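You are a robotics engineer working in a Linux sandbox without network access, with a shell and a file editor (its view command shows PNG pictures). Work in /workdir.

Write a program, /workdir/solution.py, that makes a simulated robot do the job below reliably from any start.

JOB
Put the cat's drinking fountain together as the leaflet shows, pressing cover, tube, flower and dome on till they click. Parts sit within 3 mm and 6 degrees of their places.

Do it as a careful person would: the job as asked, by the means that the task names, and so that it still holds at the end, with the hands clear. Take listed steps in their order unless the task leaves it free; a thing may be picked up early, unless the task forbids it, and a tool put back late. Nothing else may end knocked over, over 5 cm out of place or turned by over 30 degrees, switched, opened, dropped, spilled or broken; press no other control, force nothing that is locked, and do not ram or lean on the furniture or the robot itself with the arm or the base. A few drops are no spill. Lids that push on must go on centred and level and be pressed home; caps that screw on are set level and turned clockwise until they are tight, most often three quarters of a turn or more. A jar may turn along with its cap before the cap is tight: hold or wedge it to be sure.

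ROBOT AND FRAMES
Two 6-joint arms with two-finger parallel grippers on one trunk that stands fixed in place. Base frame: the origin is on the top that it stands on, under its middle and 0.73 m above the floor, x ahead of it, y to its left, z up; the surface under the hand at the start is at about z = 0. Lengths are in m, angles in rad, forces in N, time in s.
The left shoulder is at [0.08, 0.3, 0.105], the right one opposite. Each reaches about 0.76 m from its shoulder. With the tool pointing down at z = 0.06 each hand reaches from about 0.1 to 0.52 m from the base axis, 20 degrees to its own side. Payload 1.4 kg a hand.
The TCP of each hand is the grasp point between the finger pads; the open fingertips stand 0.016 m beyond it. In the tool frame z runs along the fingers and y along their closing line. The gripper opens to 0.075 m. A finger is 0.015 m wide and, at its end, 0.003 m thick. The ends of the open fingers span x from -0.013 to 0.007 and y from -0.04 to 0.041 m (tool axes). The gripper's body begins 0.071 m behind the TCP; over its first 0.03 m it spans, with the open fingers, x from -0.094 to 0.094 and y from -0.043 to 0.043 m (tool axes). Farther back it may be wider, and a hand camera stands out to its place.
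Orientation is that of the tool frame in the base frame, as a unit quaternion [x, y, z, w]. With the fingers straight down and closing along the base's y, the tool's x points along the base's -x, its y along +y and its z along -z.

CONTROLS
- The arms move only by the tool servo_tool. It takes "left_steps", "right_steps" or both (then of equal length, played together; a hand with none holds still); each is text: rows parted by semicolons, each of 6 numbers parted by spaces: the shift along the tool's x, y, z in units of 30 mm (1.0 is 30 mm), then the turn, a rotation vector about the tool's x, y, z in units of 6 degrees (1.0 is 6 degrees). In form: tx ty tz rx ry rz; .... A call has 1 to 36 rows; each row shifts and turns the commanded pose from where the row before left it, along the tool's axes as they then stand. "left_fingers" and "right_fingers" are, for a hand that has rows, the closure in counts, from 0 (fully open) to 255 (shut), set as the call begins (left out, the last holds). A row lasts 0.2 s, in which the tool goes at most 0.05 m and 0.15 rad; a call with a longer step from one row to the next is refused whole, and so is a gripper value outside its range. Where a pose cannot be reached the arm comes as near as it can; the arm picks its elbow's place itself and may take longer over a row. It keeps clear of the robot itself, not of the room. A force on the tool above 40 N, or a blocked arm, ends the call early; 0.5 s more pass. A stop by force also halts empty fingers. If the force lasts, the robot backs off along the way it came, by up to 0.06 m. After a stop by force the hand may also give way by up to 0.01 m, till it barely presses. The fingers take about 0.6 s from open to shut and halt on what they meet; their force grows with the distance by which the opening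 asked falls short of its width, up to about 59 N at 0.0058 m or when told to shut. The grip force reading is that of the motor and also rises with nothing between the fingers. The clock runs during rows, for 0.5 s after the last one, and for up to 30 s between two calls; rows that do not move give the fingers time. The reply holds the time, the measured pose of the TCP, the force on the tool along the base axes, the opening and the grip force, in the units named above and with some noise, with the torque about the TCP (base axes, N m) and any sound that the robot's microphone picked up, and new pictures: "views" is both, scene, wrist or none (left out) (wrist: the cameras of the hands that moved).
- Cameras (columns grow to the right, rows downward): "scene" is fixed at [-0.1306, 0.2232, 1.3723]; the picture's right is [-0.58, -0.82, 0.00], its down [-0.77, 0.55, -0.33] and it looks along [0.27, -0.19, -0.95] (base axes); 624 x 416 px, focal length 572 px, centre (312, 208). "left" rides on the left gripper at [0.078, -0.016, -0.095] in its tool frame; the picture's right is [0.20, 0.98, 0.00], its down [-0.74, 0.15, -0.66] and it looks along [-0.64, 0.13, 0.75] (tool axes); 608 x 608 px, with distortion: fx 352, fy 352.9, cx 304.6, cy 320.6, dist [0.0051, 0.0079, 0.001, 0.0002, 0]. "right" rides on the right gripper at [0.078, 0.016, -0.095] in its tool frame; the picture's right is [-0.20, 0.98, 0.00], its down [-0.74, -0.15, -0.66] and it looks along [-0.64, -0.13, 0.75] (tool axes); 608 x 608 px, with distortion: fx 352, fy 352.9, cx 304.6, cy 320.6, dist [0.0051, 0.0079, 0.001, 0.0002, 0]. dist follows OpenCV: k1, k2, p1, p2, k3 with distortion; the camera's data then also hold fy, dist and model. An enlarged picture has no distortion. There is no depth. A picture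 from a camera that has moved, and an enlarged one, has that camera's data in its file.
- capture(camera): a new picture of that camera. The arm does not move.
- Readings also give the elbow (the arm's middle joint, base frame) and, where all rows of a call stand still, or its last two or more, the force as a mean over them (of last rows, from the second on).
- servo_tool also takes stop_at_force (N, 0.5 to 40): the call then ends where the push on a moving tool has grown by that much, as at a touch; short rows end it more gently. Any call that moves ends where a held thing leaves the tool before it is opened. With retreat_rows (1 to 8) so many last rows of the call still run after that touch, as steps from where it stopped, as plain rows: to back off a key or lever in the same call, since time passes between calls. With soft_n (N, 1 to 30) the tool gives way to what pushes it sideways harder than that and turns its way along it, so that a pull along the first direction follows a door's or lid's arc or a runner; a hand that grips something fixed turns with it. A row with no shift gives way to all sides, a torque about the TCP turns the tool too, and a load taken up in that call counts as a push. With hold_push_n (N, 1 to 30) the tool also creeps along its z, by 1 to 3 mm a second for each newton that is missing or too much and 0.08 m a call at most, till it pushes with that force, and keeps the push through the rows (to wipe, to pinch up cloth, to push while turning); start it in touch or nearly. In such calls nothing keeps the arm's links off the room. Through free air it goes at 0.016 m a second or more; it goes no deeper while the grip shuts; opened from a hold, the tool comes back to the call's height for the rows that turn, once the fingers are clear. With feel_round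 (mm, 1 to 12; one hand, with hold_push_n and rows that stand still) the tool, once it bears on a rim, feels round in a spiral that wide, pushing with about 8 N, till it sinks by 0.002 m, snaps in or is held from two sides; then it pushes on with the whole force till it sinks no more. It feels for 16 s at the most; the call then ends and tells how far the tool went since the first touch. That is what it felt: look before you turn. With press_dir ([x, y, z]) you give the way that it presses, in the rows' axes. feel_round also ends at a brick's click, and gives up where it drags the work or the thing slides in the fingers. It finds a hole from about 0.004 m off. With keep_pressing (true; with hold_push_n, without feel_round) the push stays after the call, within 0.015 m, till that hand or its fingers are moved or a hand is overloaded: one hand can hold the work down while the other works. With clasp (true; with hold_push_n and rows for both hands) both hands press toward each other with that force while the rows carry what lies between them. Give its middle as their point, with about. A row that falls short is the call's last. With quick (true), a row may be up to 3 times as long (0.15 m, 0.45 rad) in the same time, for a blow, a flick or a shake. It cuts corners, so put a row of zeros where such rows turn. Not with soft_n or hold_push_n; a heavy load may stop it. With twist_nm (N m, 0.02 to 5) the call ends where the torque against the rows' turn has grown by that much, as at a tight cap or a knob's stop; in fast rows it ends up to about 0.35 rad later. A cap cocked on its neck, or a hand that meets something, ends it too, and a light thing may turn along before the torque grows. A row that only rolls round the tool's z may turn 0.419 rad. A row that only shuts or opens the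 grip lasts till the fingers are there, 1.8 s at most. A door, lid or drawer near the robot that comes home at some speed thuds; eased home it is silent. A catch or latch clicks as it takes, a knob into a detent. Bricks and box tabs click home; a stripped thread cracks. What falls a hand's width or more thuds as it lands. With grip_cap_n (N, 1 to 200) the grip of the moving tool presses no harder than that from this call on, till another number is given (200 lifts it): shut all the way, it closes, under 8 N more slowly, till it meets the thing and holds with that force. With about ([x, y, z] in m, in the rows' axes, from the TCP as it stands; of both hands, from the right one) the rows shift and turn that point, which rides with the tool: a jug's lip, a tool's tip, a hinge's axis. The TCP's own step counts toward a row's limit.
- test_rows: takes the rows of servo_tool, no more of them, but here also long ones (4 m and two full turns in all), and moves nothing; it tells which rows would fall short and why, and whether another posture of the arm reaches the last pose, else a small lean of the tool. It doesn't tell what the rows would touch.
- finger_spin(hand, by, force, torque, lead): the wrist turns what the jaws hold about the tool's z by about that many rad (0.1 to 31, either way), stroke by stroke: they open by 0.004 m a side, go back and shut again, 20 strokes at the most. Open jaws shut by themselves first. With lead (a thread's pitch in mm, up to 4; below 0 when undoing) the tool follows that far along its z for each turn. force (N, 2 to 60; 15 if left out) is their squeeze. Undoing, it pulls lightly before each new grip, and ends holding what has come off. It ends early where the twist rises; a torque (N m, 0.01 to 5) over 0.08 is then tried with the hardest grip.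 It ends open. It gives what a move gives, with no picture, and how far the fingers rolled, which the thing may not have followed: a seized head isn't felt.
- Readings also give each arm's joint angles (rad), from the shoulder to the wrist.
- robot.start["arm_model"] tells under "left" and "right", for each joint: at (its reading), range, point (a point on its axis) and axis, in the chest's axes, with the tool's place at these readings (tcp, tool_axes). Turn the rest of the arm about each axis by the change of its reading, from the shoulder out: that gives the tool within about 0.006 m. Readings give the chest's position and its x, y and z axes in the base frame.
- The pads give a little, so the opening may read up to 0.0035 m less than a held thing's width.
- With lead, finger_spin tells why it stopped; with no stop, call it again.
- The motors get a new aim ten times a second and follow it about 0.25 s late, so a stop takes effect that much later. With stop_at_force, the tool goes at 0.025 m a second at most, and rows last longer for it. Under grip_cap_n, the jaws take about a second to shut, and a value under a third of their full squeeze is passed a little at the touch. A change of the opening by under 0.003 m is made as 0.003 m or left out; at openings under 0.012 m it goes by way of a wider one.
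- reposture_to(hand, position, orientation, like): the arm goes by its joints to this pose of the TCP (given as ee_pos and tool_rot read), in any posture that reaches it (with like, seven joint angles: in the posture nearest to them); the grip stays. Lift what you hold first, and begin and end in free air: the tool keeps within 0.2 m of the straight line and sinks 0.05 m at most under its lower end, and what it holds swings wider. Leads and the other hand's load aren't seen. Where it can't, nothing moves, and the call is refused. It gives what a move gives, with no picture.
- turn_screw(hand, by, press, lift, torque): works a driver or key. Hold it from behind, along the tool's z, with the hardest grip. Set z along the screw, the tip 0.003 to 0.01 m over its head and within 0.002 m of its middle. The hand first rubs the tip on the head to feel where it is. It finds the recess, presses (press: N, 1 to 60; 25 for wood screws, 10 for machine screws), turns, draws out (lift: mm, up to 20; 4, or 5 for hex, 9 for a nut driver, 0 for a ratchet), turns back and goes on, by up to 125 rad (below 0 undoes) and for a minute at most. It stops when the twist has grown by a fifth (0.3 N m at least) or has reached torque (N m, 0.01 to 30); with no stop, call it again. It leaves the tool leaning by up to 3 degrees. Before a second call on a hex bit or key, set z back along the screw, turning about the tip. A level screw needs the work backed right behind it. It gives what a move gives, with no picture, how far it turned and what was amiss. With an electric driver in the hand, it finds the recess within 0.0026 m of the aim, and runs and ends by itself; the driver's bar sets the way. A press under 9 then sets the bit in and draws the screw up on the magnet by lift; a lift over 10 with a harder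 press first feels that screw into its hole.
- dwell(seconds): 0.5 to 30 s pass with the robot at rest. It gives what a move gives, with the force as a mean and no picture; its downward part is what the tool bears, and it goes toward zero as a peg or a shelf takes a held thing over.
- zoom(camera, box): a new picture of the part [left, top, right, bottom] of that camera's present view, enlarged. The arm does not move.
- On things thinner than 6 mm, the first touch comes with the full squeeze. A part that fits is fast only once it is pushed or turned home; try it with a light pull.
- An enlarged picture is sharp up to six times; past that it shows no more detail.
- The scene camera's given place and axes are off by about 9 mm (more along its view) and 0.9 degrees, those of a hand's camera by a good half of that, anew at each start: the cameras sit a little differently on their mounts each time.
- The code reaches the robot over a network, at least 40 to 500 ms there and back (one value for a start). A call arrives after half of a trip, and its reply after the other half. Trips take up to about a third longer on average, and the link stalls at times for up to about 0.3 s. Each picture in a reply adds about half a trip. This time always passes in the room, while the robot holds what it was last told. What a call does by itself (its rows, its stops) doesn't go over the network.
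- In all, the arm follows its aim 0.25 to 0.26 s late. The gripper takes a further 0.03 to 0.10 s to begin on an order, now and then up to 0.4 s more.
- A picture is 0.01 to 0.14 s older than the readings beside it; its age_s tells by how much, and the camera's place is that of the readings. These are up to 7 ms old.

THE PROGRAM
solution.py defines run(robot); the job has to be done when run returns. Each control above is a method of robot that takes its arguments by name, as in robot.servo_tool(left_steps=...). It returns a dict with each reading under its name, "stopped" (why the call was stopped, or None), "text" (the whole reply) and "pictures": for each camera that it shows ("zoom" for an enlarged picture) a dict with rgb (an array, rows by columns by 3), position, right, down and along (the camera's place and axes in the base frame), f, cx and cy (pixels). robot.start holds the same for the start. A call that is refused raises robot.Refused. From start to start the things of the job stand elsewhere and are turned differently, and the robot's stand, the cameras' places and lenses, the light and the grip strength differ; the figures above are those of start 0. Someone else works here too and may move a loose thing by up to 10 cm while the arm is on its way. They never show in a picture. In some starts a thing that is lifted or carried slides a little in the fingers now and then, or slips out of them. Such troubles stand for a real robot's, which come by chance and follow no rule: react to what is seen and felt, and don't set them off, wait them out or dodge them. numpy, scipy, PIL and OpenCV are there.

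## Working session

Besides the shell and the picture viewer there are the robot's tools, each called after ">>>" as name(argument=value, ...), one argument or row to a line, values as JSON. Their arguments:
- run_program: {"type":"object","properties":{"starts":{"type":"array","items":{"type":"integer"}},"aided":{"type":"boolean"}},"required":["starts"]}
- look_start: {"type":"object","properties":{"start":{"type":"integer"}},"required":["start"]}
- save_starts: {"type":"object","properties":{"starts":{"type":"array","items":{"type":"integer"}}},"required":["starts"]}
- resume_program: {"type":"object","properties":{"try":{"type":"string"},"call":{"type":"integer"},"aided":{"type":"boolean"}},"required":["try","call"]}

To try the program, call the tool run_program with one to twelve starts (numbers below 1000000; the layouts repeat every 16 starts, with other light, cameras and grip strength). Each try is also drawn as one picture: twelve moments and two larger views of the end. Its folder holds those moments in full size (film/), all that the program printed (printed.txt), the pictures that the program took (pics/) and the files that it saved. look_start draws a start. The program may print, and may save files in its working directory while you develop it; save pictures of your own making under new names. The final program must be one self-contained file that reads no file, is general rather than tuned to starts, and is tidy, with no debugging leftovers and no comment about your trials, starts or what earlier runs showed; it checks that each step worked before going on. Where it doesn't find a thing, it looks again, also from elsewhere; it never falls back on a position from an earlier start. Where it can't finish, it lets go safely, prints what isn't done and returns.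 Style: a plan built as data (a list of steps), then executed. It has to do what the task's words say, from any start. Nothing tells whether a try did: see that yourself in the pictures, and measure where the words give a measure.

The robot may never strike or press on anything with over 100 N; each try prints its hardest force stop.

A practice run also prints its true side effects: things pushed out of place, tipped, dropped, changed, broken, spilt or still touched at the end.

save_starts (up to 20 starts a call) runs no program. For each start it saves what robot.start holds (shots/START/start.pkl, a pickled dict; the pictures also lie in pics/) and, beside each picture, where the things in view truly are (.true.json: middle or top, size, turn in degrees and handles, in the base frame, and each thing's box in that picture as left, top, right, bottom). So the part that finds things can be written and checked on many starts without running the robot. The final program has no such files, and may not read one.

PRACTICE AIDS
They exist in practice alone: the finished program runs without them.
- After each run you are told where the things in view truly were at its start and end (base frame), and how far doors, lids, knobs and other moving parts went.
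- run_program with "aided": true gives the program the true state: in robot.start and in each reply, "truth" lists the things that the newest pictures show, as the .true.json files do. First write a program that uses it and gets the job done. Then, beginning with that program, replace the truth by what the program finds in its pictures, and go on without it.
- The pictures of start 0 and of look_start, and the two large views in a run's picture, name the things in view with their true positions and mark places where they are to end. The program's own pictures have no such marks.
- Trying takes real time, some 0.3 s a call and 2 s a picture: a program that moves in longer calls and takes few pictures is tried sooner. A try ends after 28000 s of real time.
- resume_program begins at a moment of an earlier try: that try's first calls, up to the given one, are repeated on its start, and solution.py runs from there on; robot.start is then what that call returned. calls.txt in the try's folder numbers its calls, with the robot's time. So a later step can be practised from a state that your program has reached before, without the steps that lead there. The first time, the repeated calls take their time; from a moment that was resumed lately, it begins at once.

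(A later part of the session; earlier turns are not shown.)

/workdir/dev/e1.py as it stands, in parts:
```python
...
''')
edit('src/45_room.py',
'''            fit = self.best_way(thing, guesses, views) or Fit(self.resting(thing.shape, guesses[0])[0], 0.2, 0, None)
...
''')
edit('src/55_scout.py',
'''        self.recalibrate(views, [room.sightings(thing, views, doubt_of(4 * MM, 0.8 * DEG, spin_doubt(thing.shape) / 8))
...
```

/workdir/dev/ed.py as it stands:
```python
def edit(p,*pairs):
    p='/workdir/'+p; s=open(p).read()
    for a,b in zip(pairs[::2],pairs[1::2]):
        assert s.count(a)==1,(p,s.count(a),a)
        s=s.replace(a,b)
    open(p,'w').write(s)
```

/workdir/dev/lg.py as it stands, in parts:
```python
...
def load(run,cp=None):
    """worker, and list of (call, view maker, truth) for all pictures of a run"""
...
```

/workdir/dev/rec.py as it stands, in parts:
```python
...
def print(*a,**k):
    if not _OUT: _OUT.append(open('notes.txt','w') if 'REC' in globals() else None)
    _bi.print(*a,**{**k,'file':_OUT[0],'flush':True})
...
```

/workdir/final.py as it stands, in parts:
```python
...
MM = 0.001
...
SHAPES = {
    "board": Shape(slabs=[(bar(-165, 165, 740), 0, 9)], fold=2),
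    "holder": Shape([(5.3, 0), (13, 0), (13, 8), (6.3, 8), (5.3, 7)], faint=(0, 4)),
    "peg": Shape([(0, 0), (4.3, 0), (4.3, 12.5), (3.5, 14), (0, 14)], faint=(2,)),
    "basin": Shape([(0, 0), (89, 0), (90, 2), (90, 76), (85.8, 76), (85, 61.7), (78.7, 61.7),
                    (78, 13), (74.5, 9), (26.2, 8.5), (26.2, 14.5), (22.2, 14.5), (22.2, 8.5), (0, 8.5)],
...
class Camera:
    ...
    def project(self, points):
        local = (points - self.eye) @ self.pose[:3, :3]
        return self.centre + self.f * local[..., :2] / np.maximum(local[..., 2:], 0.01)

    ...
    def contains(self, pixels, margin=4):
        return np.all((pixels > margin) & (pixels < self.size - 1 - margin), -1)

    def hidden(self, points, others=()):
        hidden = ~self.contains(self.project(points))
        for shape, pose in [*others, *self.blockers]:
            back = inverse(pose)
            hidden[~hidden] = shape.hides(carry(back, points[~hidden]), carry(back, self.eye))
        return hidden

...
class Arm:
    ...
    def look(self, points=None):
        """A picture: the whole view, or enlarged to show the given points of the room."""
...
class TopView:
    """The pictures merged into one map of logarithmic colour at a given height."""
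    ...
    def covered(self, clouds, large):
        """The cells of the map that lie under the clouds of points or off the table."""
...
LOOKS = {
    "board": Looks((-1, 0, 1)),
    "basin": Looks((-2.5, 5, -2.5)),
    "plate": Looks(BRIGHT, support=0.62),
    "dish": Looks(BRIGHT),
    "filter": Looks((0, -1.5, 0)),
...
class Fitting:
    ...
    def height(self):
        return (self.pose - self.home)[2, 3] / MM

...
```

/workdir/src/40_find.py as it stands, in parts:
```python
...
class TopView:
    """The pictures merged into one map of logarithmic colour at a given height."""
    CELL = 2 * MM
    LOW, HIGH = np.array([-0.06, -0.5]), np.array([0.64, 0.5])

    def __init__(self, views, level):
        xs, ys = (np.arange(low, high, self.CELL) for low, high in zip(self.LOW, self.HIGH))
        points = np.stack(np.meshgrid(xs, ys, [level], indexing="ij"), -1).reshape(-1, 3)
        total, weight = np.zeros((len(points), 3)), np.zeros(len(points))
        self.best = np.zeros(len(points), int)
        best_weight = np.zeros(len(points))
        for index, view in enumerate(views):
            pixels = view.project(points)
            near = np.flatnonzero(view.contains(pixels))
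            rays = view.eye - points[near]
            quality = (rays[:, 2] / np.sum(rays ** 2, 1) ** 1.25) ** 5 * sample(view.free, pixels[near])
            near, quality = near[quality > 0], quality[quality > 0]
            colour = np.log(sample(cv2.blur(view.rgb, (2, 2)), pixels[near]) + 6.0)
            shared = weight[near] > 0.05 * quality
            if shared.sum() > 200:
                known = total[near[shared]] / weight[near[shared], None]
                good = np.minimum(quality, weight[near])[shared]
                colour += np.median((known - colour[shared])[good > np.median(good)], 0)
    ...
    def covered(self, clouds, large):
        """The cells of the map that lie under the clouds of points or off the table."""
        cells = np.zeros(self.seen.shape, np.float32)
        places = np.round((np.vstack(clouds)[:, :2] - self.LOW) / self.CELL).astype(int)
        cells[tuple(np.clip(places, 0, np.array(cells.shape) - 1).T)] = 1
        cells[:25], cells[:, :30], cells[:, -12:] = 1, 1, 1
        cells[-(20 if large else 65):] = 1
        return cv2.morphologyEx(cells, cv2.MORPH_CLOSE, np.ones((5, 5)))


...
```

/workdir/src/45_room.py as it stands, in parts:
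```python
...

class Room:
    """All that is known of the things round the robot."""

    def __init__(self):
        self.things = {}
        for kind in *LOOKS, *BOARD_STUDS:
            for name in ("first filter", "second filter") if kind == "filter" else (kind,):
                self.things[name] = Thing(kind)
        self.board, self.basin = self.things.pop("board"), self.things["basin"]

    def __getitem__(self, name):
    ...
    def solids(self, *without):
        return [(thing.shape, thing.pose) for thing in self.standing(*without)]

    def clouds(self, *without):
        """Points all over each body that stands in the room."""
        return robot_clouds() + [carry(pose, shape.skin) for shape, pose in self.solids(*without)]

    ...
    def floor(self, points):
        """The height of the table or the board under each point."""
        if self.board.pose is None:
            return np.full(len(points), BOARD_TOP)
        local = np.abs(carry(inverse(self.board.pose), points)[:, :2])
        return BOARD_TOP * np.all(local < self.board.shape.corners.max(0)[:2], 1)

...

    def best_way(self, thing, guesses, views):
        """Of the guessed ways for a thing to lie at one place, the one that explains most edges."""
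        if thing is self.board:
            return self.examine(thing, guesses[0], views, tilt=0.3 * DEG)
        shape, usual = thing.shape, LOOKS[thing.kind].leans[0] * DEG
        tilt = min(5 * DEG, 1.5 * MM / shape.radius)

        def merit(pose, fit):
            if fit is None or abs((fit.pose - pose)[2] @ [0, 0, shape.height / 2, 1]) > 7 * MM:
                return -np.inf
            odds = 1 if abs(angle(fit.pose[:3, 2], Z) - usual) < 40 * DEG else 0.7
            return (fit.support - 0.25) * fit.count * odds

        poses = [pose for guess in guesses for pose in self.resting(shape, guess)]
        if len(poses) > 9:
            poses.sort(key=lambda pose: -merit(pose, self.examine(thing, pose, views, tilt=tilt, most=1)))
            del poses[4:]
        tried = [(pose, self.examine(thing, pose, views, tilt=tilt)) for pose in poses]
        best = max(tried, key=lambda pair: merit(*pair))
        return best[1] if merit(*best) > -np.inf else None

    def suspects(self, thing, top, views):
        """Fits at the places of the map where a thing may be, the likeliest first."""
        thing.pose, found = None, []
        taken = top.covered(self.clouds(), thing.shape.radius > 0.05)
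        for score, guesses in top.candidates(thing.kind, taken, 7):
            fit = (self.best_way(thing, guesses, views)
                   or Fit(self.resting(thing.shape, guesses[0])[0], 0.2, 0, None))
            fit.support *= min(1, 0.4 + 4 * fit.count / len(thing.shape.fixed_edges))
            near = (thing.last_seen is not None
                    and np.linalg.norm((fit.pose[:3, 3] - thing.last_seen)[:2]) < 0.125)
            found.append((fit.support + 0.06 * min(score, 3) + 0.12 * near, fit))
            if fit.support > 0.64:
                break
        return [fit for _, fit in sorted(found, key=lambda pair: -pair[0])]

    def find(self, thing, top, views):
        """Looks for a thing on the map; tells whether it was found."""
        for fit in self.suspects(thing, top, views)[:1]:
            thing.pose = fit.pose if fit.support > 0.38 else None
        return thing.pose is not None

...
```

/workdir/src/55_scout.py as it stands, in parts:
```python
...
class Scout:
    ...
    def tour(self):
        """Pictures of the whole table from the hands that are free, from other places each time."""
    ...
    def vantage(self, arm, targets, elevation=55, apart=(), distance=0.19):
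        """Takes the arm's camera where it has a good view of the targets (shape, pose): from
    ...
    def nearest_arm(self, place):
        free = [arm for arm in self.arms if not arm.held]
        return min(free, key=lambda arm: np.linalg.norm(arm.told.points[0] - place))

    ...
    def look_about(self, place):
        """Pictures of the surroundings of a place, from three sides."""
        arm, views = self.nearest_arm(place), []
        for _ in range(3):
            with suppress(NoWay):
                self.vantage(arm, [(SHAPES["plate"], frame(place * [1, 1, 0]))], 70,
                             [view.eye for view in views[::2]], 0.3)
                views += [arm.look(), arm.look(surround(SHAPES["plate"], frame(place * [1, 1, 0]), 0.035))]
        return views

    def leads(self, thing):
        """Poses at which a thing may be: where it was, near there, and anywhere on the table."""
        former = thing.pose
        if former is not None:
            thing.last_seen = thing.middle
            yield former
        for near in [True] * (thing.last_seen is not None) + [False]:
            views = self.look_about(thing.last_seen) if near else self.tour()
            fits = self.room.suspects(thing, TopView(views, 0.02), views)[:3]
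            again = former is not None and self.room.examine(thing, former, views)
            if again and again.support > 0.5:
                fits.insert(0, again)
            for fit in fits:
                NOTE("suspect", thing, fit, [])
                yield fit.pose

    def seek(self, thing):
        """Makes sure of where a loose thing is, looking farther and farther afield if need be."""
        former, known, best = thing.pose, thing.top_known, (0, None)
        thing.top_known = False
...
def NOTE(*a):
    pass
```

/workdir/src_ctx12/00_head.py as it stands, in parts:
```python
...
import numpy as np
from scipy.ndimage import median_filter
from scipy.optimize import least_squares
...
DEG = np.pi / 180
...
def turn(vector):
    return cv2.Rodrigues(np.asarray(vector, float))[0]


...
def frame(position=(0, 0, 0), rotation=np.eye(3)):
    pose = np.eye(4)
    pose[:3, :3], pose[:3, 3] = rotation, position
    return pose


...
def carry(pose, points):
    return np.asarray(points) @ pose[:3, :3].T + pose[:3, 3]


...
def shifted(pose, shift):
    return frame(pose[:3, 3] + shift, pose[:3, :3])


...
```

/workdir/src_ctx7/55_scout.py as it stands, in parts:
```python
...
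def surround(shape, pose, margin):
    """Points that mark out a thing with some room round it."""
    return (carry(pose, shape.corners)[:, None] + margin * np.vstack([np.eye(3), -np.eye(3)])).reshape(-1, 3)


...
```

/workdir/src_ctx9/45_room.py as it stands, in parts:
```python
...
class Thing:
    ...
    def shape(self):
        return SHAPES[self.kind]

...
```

```bash
cd /workdir && cat src/20_view.py src/10_shape.py; grep -n "\.best\b" src/*.py
```

```text
# ---------------------------------------------------------------- pictures and model fitting

class Camera:
    """A pinhole camera at a pose, with the bodies that stand in its way."""

    def __init__(self, picture):
        self.f = float(picture["f"])
        self.centre = np.array([picture["cx"], picture["cy"]]) - 0.5
        self.size = np.array(np.shape(picture["rgb"])[1::-1])
        self.pose, self.blockers = np.eye(4), []

    @property
    def eye(self):
        return self.pose[:3, 3]

    def project(self, points):
        local = (points - self.eye) @ self.pose[:3, :3]
        return self.centre + self.f * local[..., :2] / np.maximum(local[..., 2:], 0.01)

    def rays(self, pixels):
        flat = (np.asarray(pixels) - self.centre) / self.f
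        return np.concatenate([flat, np.ones_like(flat[..., :1])], -1) @ self.pose[:3, :3].T

    def contains(self, pixels, margin=4):
        return np.all((pixels > margin) & (pixels < self.size - 1 - margin), -1)

    def hidden(self, points, others=()):
        hidden = ~self.contains(self.project(points))
        for shape, pose in [*others, *self.blockers]:
            back = inverse(pose)
            hidden[~hidden] = shape.hides(carry(back, points[~hidden]), carry(back, self.eye))
        return hidden

    def visible_edges(self, shape, pose, others=()):
        """The edge points and tangents of a shape, in its own frame, that are in plain view."""
        points, tangents = shape.edges(carry(inverse(pose), self.eye))
        seen = ~self.hidden(carry(pose, points), [(shape, pose), *others])
        return points[seen], tangents[seen]

    def share_seen(self, shape, pose, others):
        """How much of what a shape turns toward the camera is not hidden by anything else."""
        points = shape.edges(carry(inverse(pose), self.eye))[0]
        points = points[::len(points) // 90 + 1]
        points = carry(pose, points[~shape.hides(points, carry(inverse(pose), self.eye))])
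        return np.mean(~self.hidden(points, [other for other in others if other[0] is not shape]))

    def edge_normals(self, points, tangents):
        along = self.project(points + tangents * 1e-4) - self.project(points)
        return unit(along[..., ::-1] * [-1, 1])


class View(Camera):
    """One picture, and the edges that it shows."""
    BINS = 8

    def __init__(self, picture):
        super().__init__(picture)
        self.rgb = np.asarray(picture["rgb"], np.uint8)
        if "dist" in picture:
            lens, ideal = np.eye(3), np.diag([self.f, self.f, 1.0])
            lens[0, 0], lens[1, 1] = self.f, picture.get("fy", self.f)
            lens[:2, 2] = ideal[:2, 2] = self.centre
            maps = cv2.initUndistortRectifyMap(lens, np.asarray(picture["dist"], float), None,
                                               ideal, tuple(map(int, self.size)), cv2.CV_32FC1)
            self.rgb = cv2.remap(self.rgb, *maps, cv2.INTER_CUBIC, borderMode=cv2.BORDER_REPLICATE)
        self._find_edges(0.8 if "dist" in picture else 1.2)

    def _find_edges(self, blur):
        image = cv2.GaussianBlur(self.rgb.astype(np.float32), (0, 0), blur)
        grey = image.mean(2)
        layers = np.dstack([grey, 0.5 * (image[..., 0] - image[..., 2])])
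        gx, gy = (cv2.Scharr(layers, cv2.CV_32F, *d, scale=1 / 32) for d in ((1, 0), (0, 1)))
        xx, yy, xy = (gx * gx).sum(2), (gy * gy).sum(2), (gx * gy).sum(2)
        strength = np.sqrt(xx + yy)
        heading = 0.5 * np.arctan2(2 * xy, xx - yy)
        relative = strength / np.sqrt(cv2.GaussianBlur(grey, (0, 0), 3) + 10)
        level = 100 * relative / (np.percentile(relative[grey < 250], 30) + 0.002)
        level = np.minimum(level, 30000)
        found = cv2.Canny((level * np.cos(heading)).astype(np.int16),
                          (level * np.sin(heading)).astype(np.int16), 330, 600, L2gradient=True)
        found[:3], found[-3:], found[:, :3], found[:, -3:] = 0, 0, 0, 0
        rows, columns = np.nonzero(found)
        self.headings = heading[rows, columns]
        normals = polar(1, self.headings)
        pixels = np.c_[columns, rows].astype(np.float32)
        before, low, middle, high, after = (sample(strength, pixels + k * normals)
                                            for k in (-2.7 * blur, -1, 0, 1, 2.7 * blur))
        peak = np.clip(0.5 * (high - low) / np.maximum(2 * middle - low - high, 1e-6), -0.7, 0.7)
        crisp = np.minimum(before, after) < 0.42 * middle
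        self.edge_points = (pixels + peak[:, None] * normals)[crisp]
        self.headings = self.headings[crisp]
        self.contrasts = relative[rows, columns][crisp]
        faintness = np.maximum(-np.log2(self.contrasts), 0) * blur
        self.edge_tree = cKDTree(np.c_[self.edge_points, polar(3, 2 * self.headings), faintness])

    @cached_property
    def gaps(self):
        """For each direction, every pixel's distance (in quarters) to the next edge that runs so."""
        gaps = np.empty((self.BINS, *self.size[::-1]), np.uint8)
        for k in range(self.BINS):
            alike = np.cos(2 * (self.headings - k * np.pi / self.BINS)) > np.cos(48 * DEG)
            alike &= self.contrasts > 0.25
            empty = np.ones(self.size[::-1], np.uint8)
            columns, rows = np.round(self.edge_points[alike]).astype(int).T
            empty[rows, columns] = 0
            gaps[k] = 4 * np.minimum(cv2.distanceTransform(empty, cv2.DIST_L2, 3), 63) + 0.5
        return gaps

    @cached_property
    def free(self):
        """For each pixel: 0 where the hand hides the room, rising to 1 well inside the rest."""
        columns, rows = (np.arange(0, size, 8) + 3.5 for size in self.size)
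        pixels = np.stack(np.meshgrid(columns, rows), -1).reshape(-1, 2)
        seen = ~self.hidden(self.eye + 0.3 * self.rays(pixels)).reshape(len(rows), len(columns))
        inside = cv2.distanceTransform(seen.astype(np.uint8), cv2.DIST_L2, 3)
        return cv2.resize(np.clip(inside / 4 - 0.3, 0, 1), tuple(map(int, self.size))) ** 3

    def match(self, points, tangents):
        """For edge points in the room: the offset (px) to the nearest like edge in the picture,
        the distance to it, and how the offset changes as the point moves."""
        pixels, normals = self.project(points), self.edge_normals(points, tangents)
        headings = np.arctan2(normals[:, 1], normals[:, 0])
        _, nearest = self.edge_tree.query(np.c_[pixels, polar(3, 2 * headings), 0 * headings])
        apart = self.edge_points[nearest] - pixels
        offsets = np.sum(apart * normals, 1)
        aside = np.abs(apart[:, 0] * normals[:, 1] - apart[:, 1] * normals[:, 0])
        distance = np.hypot(offsets, np.maximum(aside - 1.5, 0))
        distance = np.hypot(distance, np.maximum(1.8 - 6 * self.contrasts[nearest], 0))
        distance[np.cos(2 * (self.headings[nearest] - headings)) < 0.6] += 50
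        depth = (points - self.eye) @ self.pose[:3, 2]
        slope = np.c_[self.f * normals, -np.sum((pixels - self.centre) * normals, 1)]
        return offsets, distance, slope / depth[:, None] @ self.pose[:3, :3].T


def sample(image, pixels):
    """Interpolated values of an image at the given (column, row) places."""
    count = len(pixels)
    padded = np.resize(np.asarray(pixels, np.float32), (count // 1000 + 1, 1000, 2))
    values = cv2.remap(image, padded, None, cv2.INTER_LINEAR, borderMode=cv2.BORDER_REPLICATE)
    return values.reshape(-1, *image.shape[2:])[:count]


# ---------------------------------------------------------------- shapes of things

def along(line, spacing):
    """Evenly spaced points of a chain of straight pieces, each followed by its tangent."""
    pieces = np.diff(line, axis=0)
    ends = np.r_[0, np.cumsum(np.linalg.norm(pieces, axis=1))]
    count = max(2, int(ends[-1] / spacing))
    at = (np.arange(count) + 0.5) / count * ends[-1]
    piece = np.searchsorted(ends, at) - 1
    tangents = unit(pieces)[piece]
    return np.c_[line[piece] + tangents * (at - ends[piece])[:, None], tangents]


def around(radius, z, spacing):
    """Evenly spaced points of a level circle, each followed by its tangent."""
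    a = np.linspace(0, 2 * np.pi, max(24, int(2 * np.pi * radius / spacing)), endpoint=False)
    return np.c_[polar(radius, a), 0 * a + z, polar(1, a + np.pi / 2), 0 * a]


class Raster:
    """A filled polygon (mm), a little shrunk, for quick inside tests."""
    CELL = 0.2

    def __init__(self, polygon):
        self.low = polygon.min(0) - 1
        size = ((polygon.max(0) + 1 - self.low) / self.CELL).astype(int) + 1
        cells = np.zeros(size[::-1], np.uint8)
        cv2.fillPoly(cells, [np.round((polygon - self.low) / self.CELL).astype(np.int32)], 1)
        self.cells = cv2.erode(cells, np.ones((5, 5), np.uint8)).astype(bool)

    def holds(self, a, b):
        column = np.clip((a - self.low[0]) / self.CELL + 0.5, 0, self.cells.shape[1] - 1)
        row = np.clip((b - self.low[1]) / self.CELL + 0.5, 0, self.cells.shape[0] - 1)
        return self.cells[row.astype(int), column.astype(int)]


class Shape:
    """A rigid thing, given in mm, with its origin under its middle and z up.

    profile: closed outline (radius, z) of the turned body; faint: the indices of its corners
    that show only in outline; slabs: upright prisms (polygon, bottom, top); marks: further
    lines; fold: how often the shape repeats in a full turn (0: it is round).
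    """

    def __init__(self, profile=(), faint=(), slabs=(), marks=(), fold=0, either_end=False):
        self.fold = fold
        self.profile = np.array(profile, float).reshape(-1, 2)
        self.rings = [p for i, p in enumerate(self.profile) if p[0] > 0 and i not in faint]
        self.body = None
        if len(self.profile):
            self.body = Raster(np.where(self.profile == 0, [-1, 0], self.profile))
        self.slabs = [(Raster(np.array(p, float)), low, top) for p, low, top in slabs]
        self.lines = [np.array(mark, float) for mark in marks]
        for polygon, low, top in slabs:
            loop = np.vstack([polygon, polygon[:1]])
            self.lines += [np.c_[loop, np.full(len(loop), z)] for z in (low, top)]
            sides = unit(np.diff(loop, axis=0))
            sharp = np.sum(sides * np.roll(sides, 1, 0), 1) < 0.5
            self.lines += [np.array([[*p, low], [*p, top]]) for p in loop[:-1][sharp]]
        corners = [around(r, z, 100)[:, :3] for r, z in self.profile] + self.lines
        self.corners = np.vstack(corners) * MM
        self.radius = np.linalg.norm(self.corners[:, :2], axis=1).max()
        self.height = self.corners[:, 2].max()
        self.flips = [np.eye(4)] + [frame(self.height * Z, turn(np.pi * X))] * either_end
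        self.spacing = np.clip(self.radius / MM / 22, 0.7, 6)
        self.fixed_edges = np.vstack([along(line, self.spacing) for line in self.lines]
                                     + [around(r, z, self.spacing) for r, z in self.rings])
        self.skin = self._skin(min(3.0, 2 * self.spacing)) * MM
        outward = unit(np.roll(self.profile, -1, 0) - self.profile)[:, ::-1] * [1, -1]
        self.shoulders = [(around(*self.profile[i], self.spacing), outward[[i - 1, i]])
                          for i in faint if np.linalg.det(outward[[i - 1, i]]) > 0]

    def _skin(self, spacing):
        """Points all over its surface."""
        points = [self.fixed_edges[:, :3]]
        if self.body:
            outline = along(np.vstack([self.profile, self.profile[:1]]), spacing)
            points += [around(r, z, spacing)[:, :3] for r, z in outline[:, :2]]
        for raster, low, top in self.slabs:
            cells = np.argwhere(raster.cells[::15, ::15])[:, ::-1] * 15 * raster.CELL + raster.low
            points += [np.c_[cells, np.full(len(cells), z)] for z in (low, top)]
        return np.vstack(points)

    def edges(self, eye):
        """Points and tangents of all edges and of the outlines as seen from eye."""
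        eye = eye / MM
        edges = [self.fixed_edges]
        for ring, normals in self.shoulders:
            rays = eye - ring[:, :3]
            facing = np.c_[np.sum(rays[:, :2] * unit(ring[:, :2]), 1), rays[:, 2]] @ normals.T
            edges.append(ring[facing.prod(1) < 0])
        for (r0, z0), (r1, z1) in zip(self.profile, np.roll(self.profile, -1, 0)):
            if z1 - z0 < 1.4 or r0 == 0:
                continue
            cosine = (r0 + (r1 - r0) / (z1 - z0) * (eye[2] - z0)) / (np.hypot(*eye[:2]) + 1e-9)
            if abs(cosine) < 1:
                for a in np.arctan2(eye[1], eye[0]) + np.arccos(cosine) * np.array([-1, 1]):
                    side = np.array([[*polar(r0, a), z0], [*polar(r1, a), z1]])
                    edges.append(along(side, self.spacing))
        edges = np.vstack(edges)
        return edges[:, :3] * MM, edges[:, 3:]

    def holds(self, points):
        x, y, z = np.moveaxis(points / MM, -1, 0)
        inside = self.body.holds(np.hypot(x, y), z) if self.body else np.zeros(x.shape, bool)
        for raster, low, top in self.slabs:
            level = (z > low + 0.2) & (z < top - 0.2)
            inside[level] |= raster.holds(x[level], y[level])
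        return inside

    def hides(self, points, eye):
        """Which of the points lie behind this shape as seen from eye (all in its own frame)."""
        rays = eye - points
        with np.errstate(divide="ignore", invalid="ignore"):
            a = (self.corners.min(0) - points) / rays
            b = (self.corners.max(0) - points) / rays
        first = np.clip(np.nanmax(np.minimum(a, b), 1), 0, 1)
        last = np.clip(np.nanmin(np.maximum(a, b), 1), 0, 1)
        near = last > first
        shares = first[near, None] + (last - first)[near, None] * np.linspace(0, 1, 64)
        hidden = np.zeros(len(points), bool)
        hidden[near] = self.holds(points[near, None] + shares[..., None] * rays[near, None]).any(1)
        return hidden


class Oval(Shape):
    """A soft round shape as it is when fingers press it along its y to a share of its width."""

    def __init__(self, shape, share):
        vars(self).update(vars(shape))
        self.stretch = np.array([1.25 - share / 4, share, 1])

    def edges(self, eye):
        points, tangents = super().edges(eye / self.stretch)
        return points * self.stretch, unit(tangents * self.stretch)

    def hides(self, points, eye):
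        return super().hides(points / self.stretch, eye / self.stretch)


class Block:
    """A convex body, given by its corners in mm."""

    def __init__(self, corners):
        self.hull = ConvexHull(np.array(corners) * MM)
        self.faces = np.unique(self.hull.equations.round(6), axis=0)

    def distance(self, points):
        return (points @ self.faces[:, :3].T + self.faces[:, 3]).max(-1)

    def skin(self, spacing):
        """Points all over its surface."""
        points = []
        for corners in self.hull.points[self.hull.simplices]:
            n = int(np.ptp(corners, axis=0).max() / spacing) + 1
            shares = np.array([(i, j, n - i - j) for i in range(n + 1) for j in range(n + 1 - i)])
            points.append(shares @ corners / n)
        points = np.vstack([self.hull.points, *points])
        return points[np.unique(np.round(points / spacing), axis=0, return_index=True)[1]]

    def hides(self, points, eye):
        outside = points @ self.faces[:, :3].T + self.faces[:, 3]
        change = (eye - points) @ self.faces[:, :3].T
        shares = -outside / np.where(np.abs(change) < 1e-12, 1e-12, change)
        first = np.where(change < 0, shares, 0).max(1, initial=0)
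        return first < np.where(change >= 0, shares, 1).min(1, initial=1)


def box(xs, ys, zs):
    return Block([(x, y, z) for x in xs for y in ys for z in zs])


def post(radius, bottom, top):
    ring = np.c_[polar(radius, np.arange(12) * 30 * DEG), np.zeros(12)]
    return Block(np.vstack([ring + bottom, ring + top]))


def surround(shape, pose, margin):
    """Points that mark out a thing with some room round it."""
    sides = margin * np.vstack([np.eye(3), -np.eye(3)])
    return (carry(pose, shape.corners)[:, None] + sides).reshape(-1, 3)

src/40_find.py:14:        self.best = np.zeros(len(points), int)
src/40_find.py:30:            self.best[near[quality > best_weight[near]]] = index
```

```bash
cd /workdir && for d in runs/042_*; do echo $d $(stat -c '%w' $d/log.pks | cut -c12-19) $(stat -c '%y' $d/cp_survey.pkl | cut -c12-19) $(stat -c '%y' $d/cp_dome.pkl | cut -c12-19) $(grep "STEP" $d/notes.txt | sed 's/.*t\([0-9]*\) STEP.* real \([0-9]*\) cpu \([0-9]*\).*/\1:\2/' | tr '\n' ' '); done; python - <<'EOF'
import pickle
st=pickle.load(open('/workdir/runs/042_start144/cp_survey.pkl','rb'))
for k,t in list(st['truth'].items())[:3]: print(t)
EOF
cat dev/syn.py | head -40
```

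```text
runs/042_start144 13:20:58 13:29:56 15:20:18 85:539 221:1106 294:1385 385:1758 672:2806 1128:4669 1202:4938 1356:5569 1443:5926 1510:6176 1605:6647 1720:7160
runs/042_start146 13:21:01 13:29:02 15:25:57 101:482 226:941 311:1276 415:1716 646:2613 1077:4267 1156:4565 1315:5113 1560:6046 1656:6384 1773:6952 1887:7496
runs/042_start147 13:21:05 13:29:19 15:06:27 99:494 214:934 320:1368 401:1699 478:1943 925:3750 1010:4074 1090:4383 1230:4961 1324:5299 1443:5911 1541:6322
runs/042_start149 13:20:22 13:30:21 15:34:00 116:598 239:1058 318:1371 416:1757 759:3173 1208:4887 1301:5200 1428:5706 1568:6268 1660:6603 1869:7564 1982:8018
runs/042_start151 13:21:46 13:29:51 15:46:21 106:485 206:873 342:1428 450:1898 566:2376 1212:4789 1372:5300 1628:6439 1868:7368 1968:7662 2098:8249 2183:8674
runs/042_start152 13:21:40 13:30:03 15:27:29 110:503 207:883 286:1204 403:1722 518:2146 972:4026 1078:4416 1233:5011 1409:5714 1590:6328 1692:6831 1858:7549
runs/042_start153 13:21:02 13:29:11 14:54:24 93:489 190:832 243:1054 329:1475 390:1678 723:3023 813:3385 914:3819 1034:4292 1122:4621 1235:5176 1324:5602
runs/042_start154 13:20:23 13:27:54 15:00:20 92:450 202:824 273:1112 421:1677 601:2346 953:3778 1031:4072 1108:4363 1200:4735 1284:5034 1381:5491 1483:5997
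runs/042_start156 13:20:23 13:26:53 15:21:46 93:390 212:800 351:1370 444:1743 532:2012 1191:4467 1284:4819 1373:5132 1551:5834 1666:6256 1790:6833 1891:7283
runs/042_start157 13:20:21 13:29:26 15:16:26 111:544 235:983 329:1330 485:1972 562:2222 1072:4241 1178:4620 1267:4965 1376:5374 1476:5764 1620:6444 1726:6965
{'name': 'cordless pump', 'centre': [0.155, -0.083, 0.021], 'size': [0.042, 0.042, 0.029], 'yaw': 130.0, 'tilt': 22, 'foot_top_z': [-0.004, 0.045]}
{'name': 'impeller', 'centre': [0.284, -0.184, 0.021], 'size': [0.018, 0.018, 0.024], 'yaw': -172.0, 'tilt': 0, 'foot_top_z': [0.009, 0.034]}
{'name': 'foam ring', 'centre': [0.152, -0.219, 0.016], 'size': [0.058, 0.058, 0.019], 'yaw': 16.0, 'tilt': 13, 'foot_top_z': [-0.001, 0.033]}
from lg import *
import json
def synth(s):
    rb=Dummy(); rb.start=pickle.load(open(f'/workdir/shots/{s}/start.pkl','rb')); w=Builder(rb); room=w.room
    ts={}
    for f in glob.glob(f'/workdir/shots/{s}/pics/*.true.json'):
        for t in json.load(open(f))['things']: ts[t['name'],t['centre'][1]>0 if t['name']=='carbon filter' else 0]=t
    b=ts['drying board',0]; room.board.pose=frame([*b['centre'][:2],0],turn(Z*(b['yaw']+90)*DEG))
    for (n,side),t in ts.items():
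        k=NAMES.get(n)
        if not k: continue
        th=room[('first filter' if side else 'second filter') if k=='filter' else k]; c=np.array(t['centre']); R=turn(Z*t['yaw']*DEG)
        if t['tilt']>=45: R=R@turn(Y*t['tilt']*DEG)
        elif t['tilt']>1:
            P=frame(c-Z*th.shape.height/2,R); o=room.resting(th.shape,P)[-1]; d=unit(o[:3,2]*[1,1,0]) if angle(o[:3,2],Z)>.01 else -X
            R=turn(np.cross(Z,d)*t['tilt']*DEG)@R
        th.pose=frame(c-R[:,2]*th.shape.height/2,R)
    for k,p in BOARD_STUDS.items(): room[k].pose=room.board.pose@frame(p)
    for k,th in room.things.items():
        if th.pose is None: print('missing',k); th.pose=frame([.25,.33 if k[0]=='f' and k[1]=='i' else -.33,.009])
    return w
```

```bash
cd /workdir && cd dev && cat > e2.py <<'EOF'
from ed import edit
import os; os.chdir('/workdir')
edit('src/40_find.py',
'''    """The pictures merged into one map of logarithmic colour at a given height."""
    CELL = 2 * MM
    LOW, HIGH = np.array([-0.06, -0.5]), np.array([0.64, 0.5])

    def __init__(self, views, level):
        xs, ys = (np.arange(low, high, self.CELL) for low, high in zip(self.LOW, self.HIGH))
        points = np.stack(np.meshgrid(xs, ys, [level], indexing="ij"), -1).reshape(-1, 3)
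        total, weight = np.zeros((len(points), 3)), np.zeros(len(points))
        self.best = np.zeros(len(points), int)
        best_weight = np.zeros(len(points))
        for index, view in enumerate(views):
            pixels = view.project(points)
            near = np.flatnonzero(view.contains(pixels))
''','''    """The pictures merged into one map of logarithmic colour, at one height or one for each cell.
    What lies behind the given solids is left out."""
    CELL = 2 * MM
    LOW, SIZE = np.array([-0.06, -0.5]), (350, 500)
    PLACES = LOW + CELL * np.indices(SIZE).reshape(2, -1).T

    @classmethod
    def cells(cls, points):
        """The rows and the columns of the cells under the points."""
        cells = np.round((points[..., :2] - cls.LOW) / cls.CELL).astype(int)
        return tuple(np.moveaxis(np.clip(cells, 0, np.subtract(cls.SIZE, 1)), -1, 0))

    def __init__(self, views, level, solids=()):
        points = np.c_[self.PLACES, np.broadcast_to(level, self.SIZE).ravel()]
        total, weight = np.zeros((len(points), 3)), np.zeros(len(points))
        for view in views:
            pixels = view.project(points)
            near = np.flatnonzero(view.contains(pixels))
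            if solids:
                near = near[~view.hidden(points[near], solids)]
''',
'''            self.best[near[quality > best_weight[near]]] = index
            best_weight[near] = np.maximum(best_weight[near], quality)
        self.seen = (weight > 0).reshape(len(xs), len(ys))
        self.colour = (total / np.maximum(weight, 1e-30)[:, None]).reshape(len(xs), len(ys), 3)
''','''        self.seen = (weight > 0).reshape(self.SIZE)
        self.colour = (total / np.maximum(weight, 1e-30)[:, None]).reshape(*self.SIZE, 3)
''',
'''        cells = np.zeros(self.seen.shape, np.float32)
        places = np.round((np.vstack(clouds)[:, :2] - self.LOW) / self.CELL).astype(int)
        cells[tuple(np.clip(places, 0, np.array(cells.shape) - 1).T)] = 1
''','''        cells = np.zeros(self.SIZE, np.float32)
        cells[self.cells(np.vstack(clouds))] = 1
''')
EOF
python e2.py; python - <<'EOF'
import numpy as np
print(len(np.arange(-0.06,.64,.002)),len(np.arange(-.5,.5,.002)))
EOF
cat t61.py; cat geo.py | head -30
```

```text
350 500
from lg import *
import lg
cv2.setNumThreads(1)
for run in sys.argv[1:]:
    d=glob.glob('/workdir/runs/'+run)[0]; n0=pickle.load(open(d+'/cp_survey.pkl','rb'))['n']; recs=[]
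    for x in records(d):
        if x[0]>n0: break
        recs.append(x)
    start=recs[0][3]; start['pictures']={k:unpack(p) for k,p in start['pictures'].items()}
    class RB:
        pass
    rb=RB(); rb.start=start; w=Builder(rb); tr={}; it=iter(recs[1:])
    for t in start.get('truth') or []: tr[t['name'],t['centre'][1]>0 if t['name']=='carbon filter' else 0]=t
    def nxt(**kw):
        for n,name,k,r in it:
            for t in r.get('truth') or []: tr[t['name'],t['centre'][1]>0 if t['name']=='carbon filter' else 0]=t
            if 'left_ee_pos' in r:
                for a in w.arms: a.read(r)
            if name in('zoom','capture'): return k['camera'],{**r,'pictures':{a:unpack(p) for a,p in r['pictures'].items()}}
    rb.capture=rb.zoom=lambda **kw: nxt()[1]
    for a in w.arms: a.measure_mount()
    views=[]
    while (x:=nxt()):
        a=w.arms[x[0]=='right']; views.append(a.view_of(x[1]['pictures'][x[0]]))
    t0=time.process_time(); ok=w.understand(views); R=Dummy(); R.truth=tr; lg.REC=R; bad=[]
    for t in w.room.things.values():
        if t.kind in BOARD_STUDS: continue
        if t.pose is None: bad.append(t.kind+' missing'); continue
        ts=[x for x in tr.values() if NAMES.get(x['name'])==t.kind]
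        if not ts: bad.append(t.kind+' no truth'); continue
        x=min(ts,key=lambda x:np.linalg.norm(t.middle-x['centre'])); e=(t.middle-x['centre'])/MM; tl=angle(t.pose[:3,2],Z)/DEG
        if t.kind=='tube': tl=min(tl,180-tl); x['tilt']=min(x['tilt'],180-x['tilt'])
        if np.abs(e).max()>5 or abs(tl-x['tilt'])>8: bad.append('%s %s %.0f/%d'%(t.kind,e.round(1),tl,x['tilt']))
    sys.stdout.write('%s %s %d views %.0fs peg %s %s\n'%(run,ok,len(views),time.process_time()-t0,(w.room['peg'].pose[:2,3]/MM).round(1),bad)); sys.stdout.flush()
from lib import *
from mont import *
import pickle,time
def bar(x0,x1,w,a=0):
    p=np.array([[x0,-w/2],[x1,-w/2],[x1,w/2],[x0,w/2]]); c,s=np.cos(a),np.sin(a); return p@np.array([[c,s],[-s,c]])
P={}
P['cordless pump']=(dict(R=21,h=24.5,rc=12.7,ri=10.2,H=29,hf=24.5,r1=7,r2=5.5,h2=23),lambda p:Shape([(0,0),(p['R'],0),(p['R'],p['h']),(p['rc'],p['h']),(p['rc'],p['H']),(p['ri'],p['H']),(p['ri'],p['hf']),(p['r1'],p['hf']),(p['r2'],p['h2']),(p['r2'],10),(0,10)],faint=(9,)),['R'])
P['impeller']=(dict(rm=5,h1=14,h2=15.2,R=9,H=24.5,rh=3,w=1.2,Rv=9),lambda p:Shape([(0,0),(p['rm'],0),(p['rm'],p['h1']),(p['R'],p['h1']),(p['R'],p['h2']),(p['rh'],p['h2']),(p['rh'],p['H']),(0,p['H'])],faint=(5,),slabs=[(bar(p['rh'],p['Rv'],p['w'],k*np.pi/3),p['h2'],p['H']) for k in range(6)],fold=6),['R'])
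P['foam ring']=(dict(R=29,r=21.5,H=19),lambda p:Shape([(p['r'],0),(p['R'],0),(p['R'],p['H']),(p['r'],p['H'])]),['R'])
P['impeller cover']=(dict(R=16.5,h1=14,r2=15.5,h2=15,rn=4.8,h3=22.5,rt=4,H=24,rd=3),lambda p:Shape([(0,0),(p['R'],0),(p['R'],p['h1']),(p['r2'],p['h2']),(p['rn'],p['h2']),(p['rn'],p['h3']),(p['rt'],p['H']),(p['rd'],p['H']),(0,p['H'])],faint=(5,)),['R'])
P['riser tube']=(dict(R=8,r=5,H=58),lambda p:Shape([(p['r'],0),(p['R'],0),(p['R'],p['H']),(p['r'],p['H'])]),['R'])
P['flower dome']=(dict(R=16,h1=10,r2=13,h2=14.5,r3=7,h3=17.3,H=18),lambda p:Shape([(0,0),(p['R'],0),(p['R'],p['h1']),(p['r2'],p['h2']),(p['r3'],p['h3']),(0,p['H'])],faint=(3,4)),['R'])
P['filter dish']=(dict(R=83.5,h1=9,h2=12,ri=72,hf=2.5,rh=16.5,H=25,r=8.5,ro=74,w=3,hd=11),lambda p:Shape([(p['r'],0),(p['ro'],0),(p['ro'],p['h1']),(p['R'],p['h1']),(p['R'],p['h2']),(p['ri'],p['h2']),(p['ri'],p['hf']),(p['rh'],p['hf']),(p['rh'],p['H']),(p['r'],p['H'])],slabs=[(bar(p['rh'],p['ri'],p['w'],a),p['hf'],p['hd']) for a in (np.pi/2,-np.pi/2)],fold=2),['R'])
P['drinking plate']=(dict(R=90,h1=7,h2=10,rh=14,H=24,r=8.5,hh=10),lambda p:Shape([(p['r'],p['h1']),(p['R'],p['h1']),(p['R'],p['h2']),(p['rh'],p['hh']),(p['rh'],p['H']),(p['r'],p['H'])]),['R'])
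P['fountain basin']=(dict(R=90,H=76,ri=86,hl=62,rl=78,hf=4,ro=26,hr=8,rr=22.5,rb=88,rc=74,hc=7),lambda p:Shape([(0,0),(p['rb'],0),(p['R'],2),(p['R'],p['H']),(p['ri'],p['H']),(p['ri'],p['hl']),(p['rl'],p['hl']),(p['rl'],p['hc']),(p['rc'],p['hf']),(p['ro'],p['hf']),(p['ro'],p['hr']),(p['rr'],p['hr']),(p['rr'],p['hf']),(0,p['hf'])],faint=(2,)),['R'])
P['holder']=(dict(R=13,H=10,r1=6.3,r=5.3,h=9),lambda p:Shape([(p['r'],0),(p['R'],0),(p['R'],p['H']),(p['r1'],p['H']),(p['r'],p['h'])]),['R'])
P['peg']=(dict(R=4.3,h=12.5,r=3.5,H=14),lambda p:Shape([(0,0),(p['R'],0),(p['R'],p['h']),(p['r'],p['H']),(0,p['H'])],faint=(2,)),['H'])
P['flower spout']=(dict(R=13,H=26,r=5,hp=14,r0=8),lambda p:Shape([(p['r'],0),(p['R'],0),(p['R'],p['H']),(p['r'],p['H'])]),['R'])
def campose(p): return frame(p['position'],Rotation.from_matrix(np.c_[p['right'],p['down'],p['along']]).as_matrix())
def draw(v,items,gain=1.5,scale=1):
    a=np.clip(v.rgb*gain,0,255).astype(np.uint8)
    if scale!=1: a=cv2.resize(a,None,fx=scale,fy=scale,interpolation=cv2.INTER_CUBIC)
    for k,(sh,T) in enumerate(items):
        pts,tan=v.visible_edges(sh,T,[it for j,it in enumerate(items) if j!=k])
        if not len(pts): continue
        o,d,_,_=edge_terms(v,pts,tan,T)
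        for u,dd in zip(v.project(carry(T,pts)),d):
            cv2.circle(a,tuple((((u+0.5)*scale-0.5)*16).astype(int)),20,(0,255,0) if dd<1.2 else (255,0,0),-1,cv2.LINE_AA,4)
    return a
def truthpose(t):
```

```bash
cd /workdir && cd dev && cat > e3.py <<'EOF'
from ed import edit
import os; os.chdir('/workdir')
edit('src/00_head.py','import median_filter','import median_filter, minimum_filter')
edit('src/45_room.py',
'''class Room:
    """All that is known of the things round the robot."""
''','''class Relief:
    """How high the things stand on the map, for finding a shape that has fallen into or onto them."""
    PLAY = 6 * MM       # how far off its guesses may be
    TIPS = np.mgrid[-42:43:7, -42:43:7, 0:1].reshape(3, -1).T * DEG
    SHIFTS = np.mgrid[-4:5:4, -4:5:4, 0:1].reshape(3, -1, 1).transpose(1, 2, 0) * MM

    def __init__(self, room, shape):
        self.heights = room.floor(np.c_[TopView.PLACES, TopView.PLACES[:, 0] * 0]).reshape(TopView.SIZE)
        wide, narrow = np.zeros((2, *TopView.SIZE), np.float32)
        for other, pose in room.solids():
            points, layer = carry(pose, other.skin), np.zeros(TopView.SIZE)
            np.maximum.at(layer, TopView.cells(points), points[:, 2])
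            layer = cv2.morphologyEx(layer, cv2.MORPH_CLOSE, np.ones((3, 3)))
            on_top = layer > self.heights
            wide[on_top] = other.radius > 0.05 and other is not shape
            narrow[on_top], self.heights[on_top] = 1 - wide[on_top], layer[on_top]
        apart = cv2.distanceTransform(np.uint8(wide == 0), cv2.DIST_L2, 3) * TopView.CELL
        self.taken = np.maximum(narrow, apart > 2 * shape.radius + 0.02)
        disc = cv2.getStructuringElement(cv2.MORPH_ELLIPSE, [int(shape.radius / TopView.CELL) | 1] * 2)
        self.level = cv2.morphologyEx(self.heights, cv2.MORPH_CLOSE, disc) + 10 * MM

    def resting(self, shape, pose):
        """The poses in which a thing may rest about there: tipped so that it can sink no lower."""
        skin = carry(pose, shape.skin[::7])
        middle, poses = skin.mean(0), []
        for tip in self.TIPS:
            points = (skin - middle) @ turn(tip).T + middle * [1, 1, 0]
            height = np.max(self.heights[TopView.cells(points + self.SHIFTS)] - points[:, 2], 1).min()
            poses.append(frame([*middle[:2], height], turn(tip)))
        heights = np.array(poses)[:, 2, 3] + 2 * MM * np.linalg.norm(self.TIPS, axis=1)
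        lows = heights <= minimum_filter(heights.reshape(13, 13), 3).ravel()
        lows &= np.abs(self.TIPS).max(1) < 40 * DEG
        chosen = sorted(np.flatnonzero(lows), key=heights.__getitem__)[:4] or [np.argmin(heights)]
        return [poses[k] @ shifted(pose, -middle) for k in chosen]


class Room:
    """All that is known of the things round the robot."""
    PLAY = 1.5 * MM     # how far off the guesses may be of how a thing rests on the table
''',
'''    def best_way(self, thing, guesses, views):
''','''    def best_way(self, thing, guesses, views, relief=None):
''',
'''        shape, usual = thing.shape, LOOKS[thing.kind].leans[0] * DEG
        tilt = min(5 * DEG, 1.5 * MM / shape.radius)
''','''        shape, usual, ground = thing.shape, LOOKS[thing.kind].leans[0] * DEG, relief or self
        tilt = min(5 * DEG, ground.PLAY / shape.radius)
''',
'''> 7 * MM:
                return -np.inf''','''> 5.5 * MM + ground.PLAY:
                return -np.inf''',
'''for pose in self.resting(shape, guess)]''','''for pose in ground.resting(shape, guess)]''',
'''    def suspects(self, thing, top, views):
''','''    def suspects(self, thing, top, views, relief=None):
''',
'''        taken = top.covered(self.clouds(), thing.shape.radius > 0.05)
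''','''        taken = relief.taken if relief else top.covered(self.clouds(), thing.shape.radius > 0.05)
''',
'''            fit = (self.best_way(thing, guesses, views)
''','''            fit = (self.best_way(thing, guesses, views, relief)
''',
'''    def find(self, thing, top, views):
''','''    def fallen(self, thing, views):
        """Fits at the places in or on other things where a thing may lie, the likeliest first."""
        thing.pose = None
        relief = Relief(self, thing.shape)
        fits = self.suspects(thing, TopView(views, relief.level, self.solids()), views, relief)
        return [fit for fit in fits if fit.support > 0.4]

    def find(self, thing, top, views):
''')
edit('src/55_scout.py',
'''        arm, views = self.nearest_arm(place), []
        for _ in range(3):
            with suppress(NoWay):
                self.vantage(arm, [(SHAPES["plate"], frame(place * [1, 1, 0]))], 70,
                             [view.eye for view in views[::2]], 0.3)
                views += [arm.look(), arm.look(surround(SHAPES["plate"], frame(place * [1, 1, 0]), 0.035))]
        return views
''','''        arm, patch, views = self.nearest_arm(place), (SHAPES["plate"], frame(place)), []
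        for _ in range(3):
            with suppress(NoWay):
                self.vantage(arm, [patch], 70, [view.eye for view in views[::2]], 0.3)
                views += [arm.look(), arm.look(surround(*patch, 0.035))]
        return views
''',
'''        """Poses at which a thing may be: where it was, near there, and anywhere on the table."""
        former = thing.pose
''','''        """Poses at which a thing may be: where it was, near there, in the fountain, and anywhere
        on the table."""
        former, fountain, places = thing.pose, self.room.basin.middle, []
''',
'''        for near in [True] * (thing.last_seen is not None) + [False]:
            views = self.look_about(thing.last_seen) if near else self.tour()
''','''        if thing.last_seen is not None:
            places.append(thing.last_seen * [1, 1, 0])
            if np.linalg.norm((thing.last_seen - fountain)[:2]) < 0.17:
                places.append(fountain)
        for place in *places, None:
            views = self.tour() if place is None else self.look_about(place)
''',
'''                NOTE("suspect", thing, fit, [])
                yield fit.pose
''','''                NOTE("suspect", thing, fit, [])
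                yield fit.pose
            for fit in self.room.fallen(thing, views)[:2]:
                NOTE("fallen", thing, fit, views[-1:])
                yield fit.pose
''')
EOF
python e3.py; cd ..; grep -n "leads\|basin.middle" src/*.py
```

```text
src/25_fit.py:99:    """The best fit of a shape within the doubt round the prior; the first view leads."""
src/55_scout.py:191:    def leads(self, thing):
src/55_scout.py:194:        former, fountain, places = thing.pose, self.room.basin.middle, []
src/55_scout.py:219:        for lead in self.leads(thing):
```

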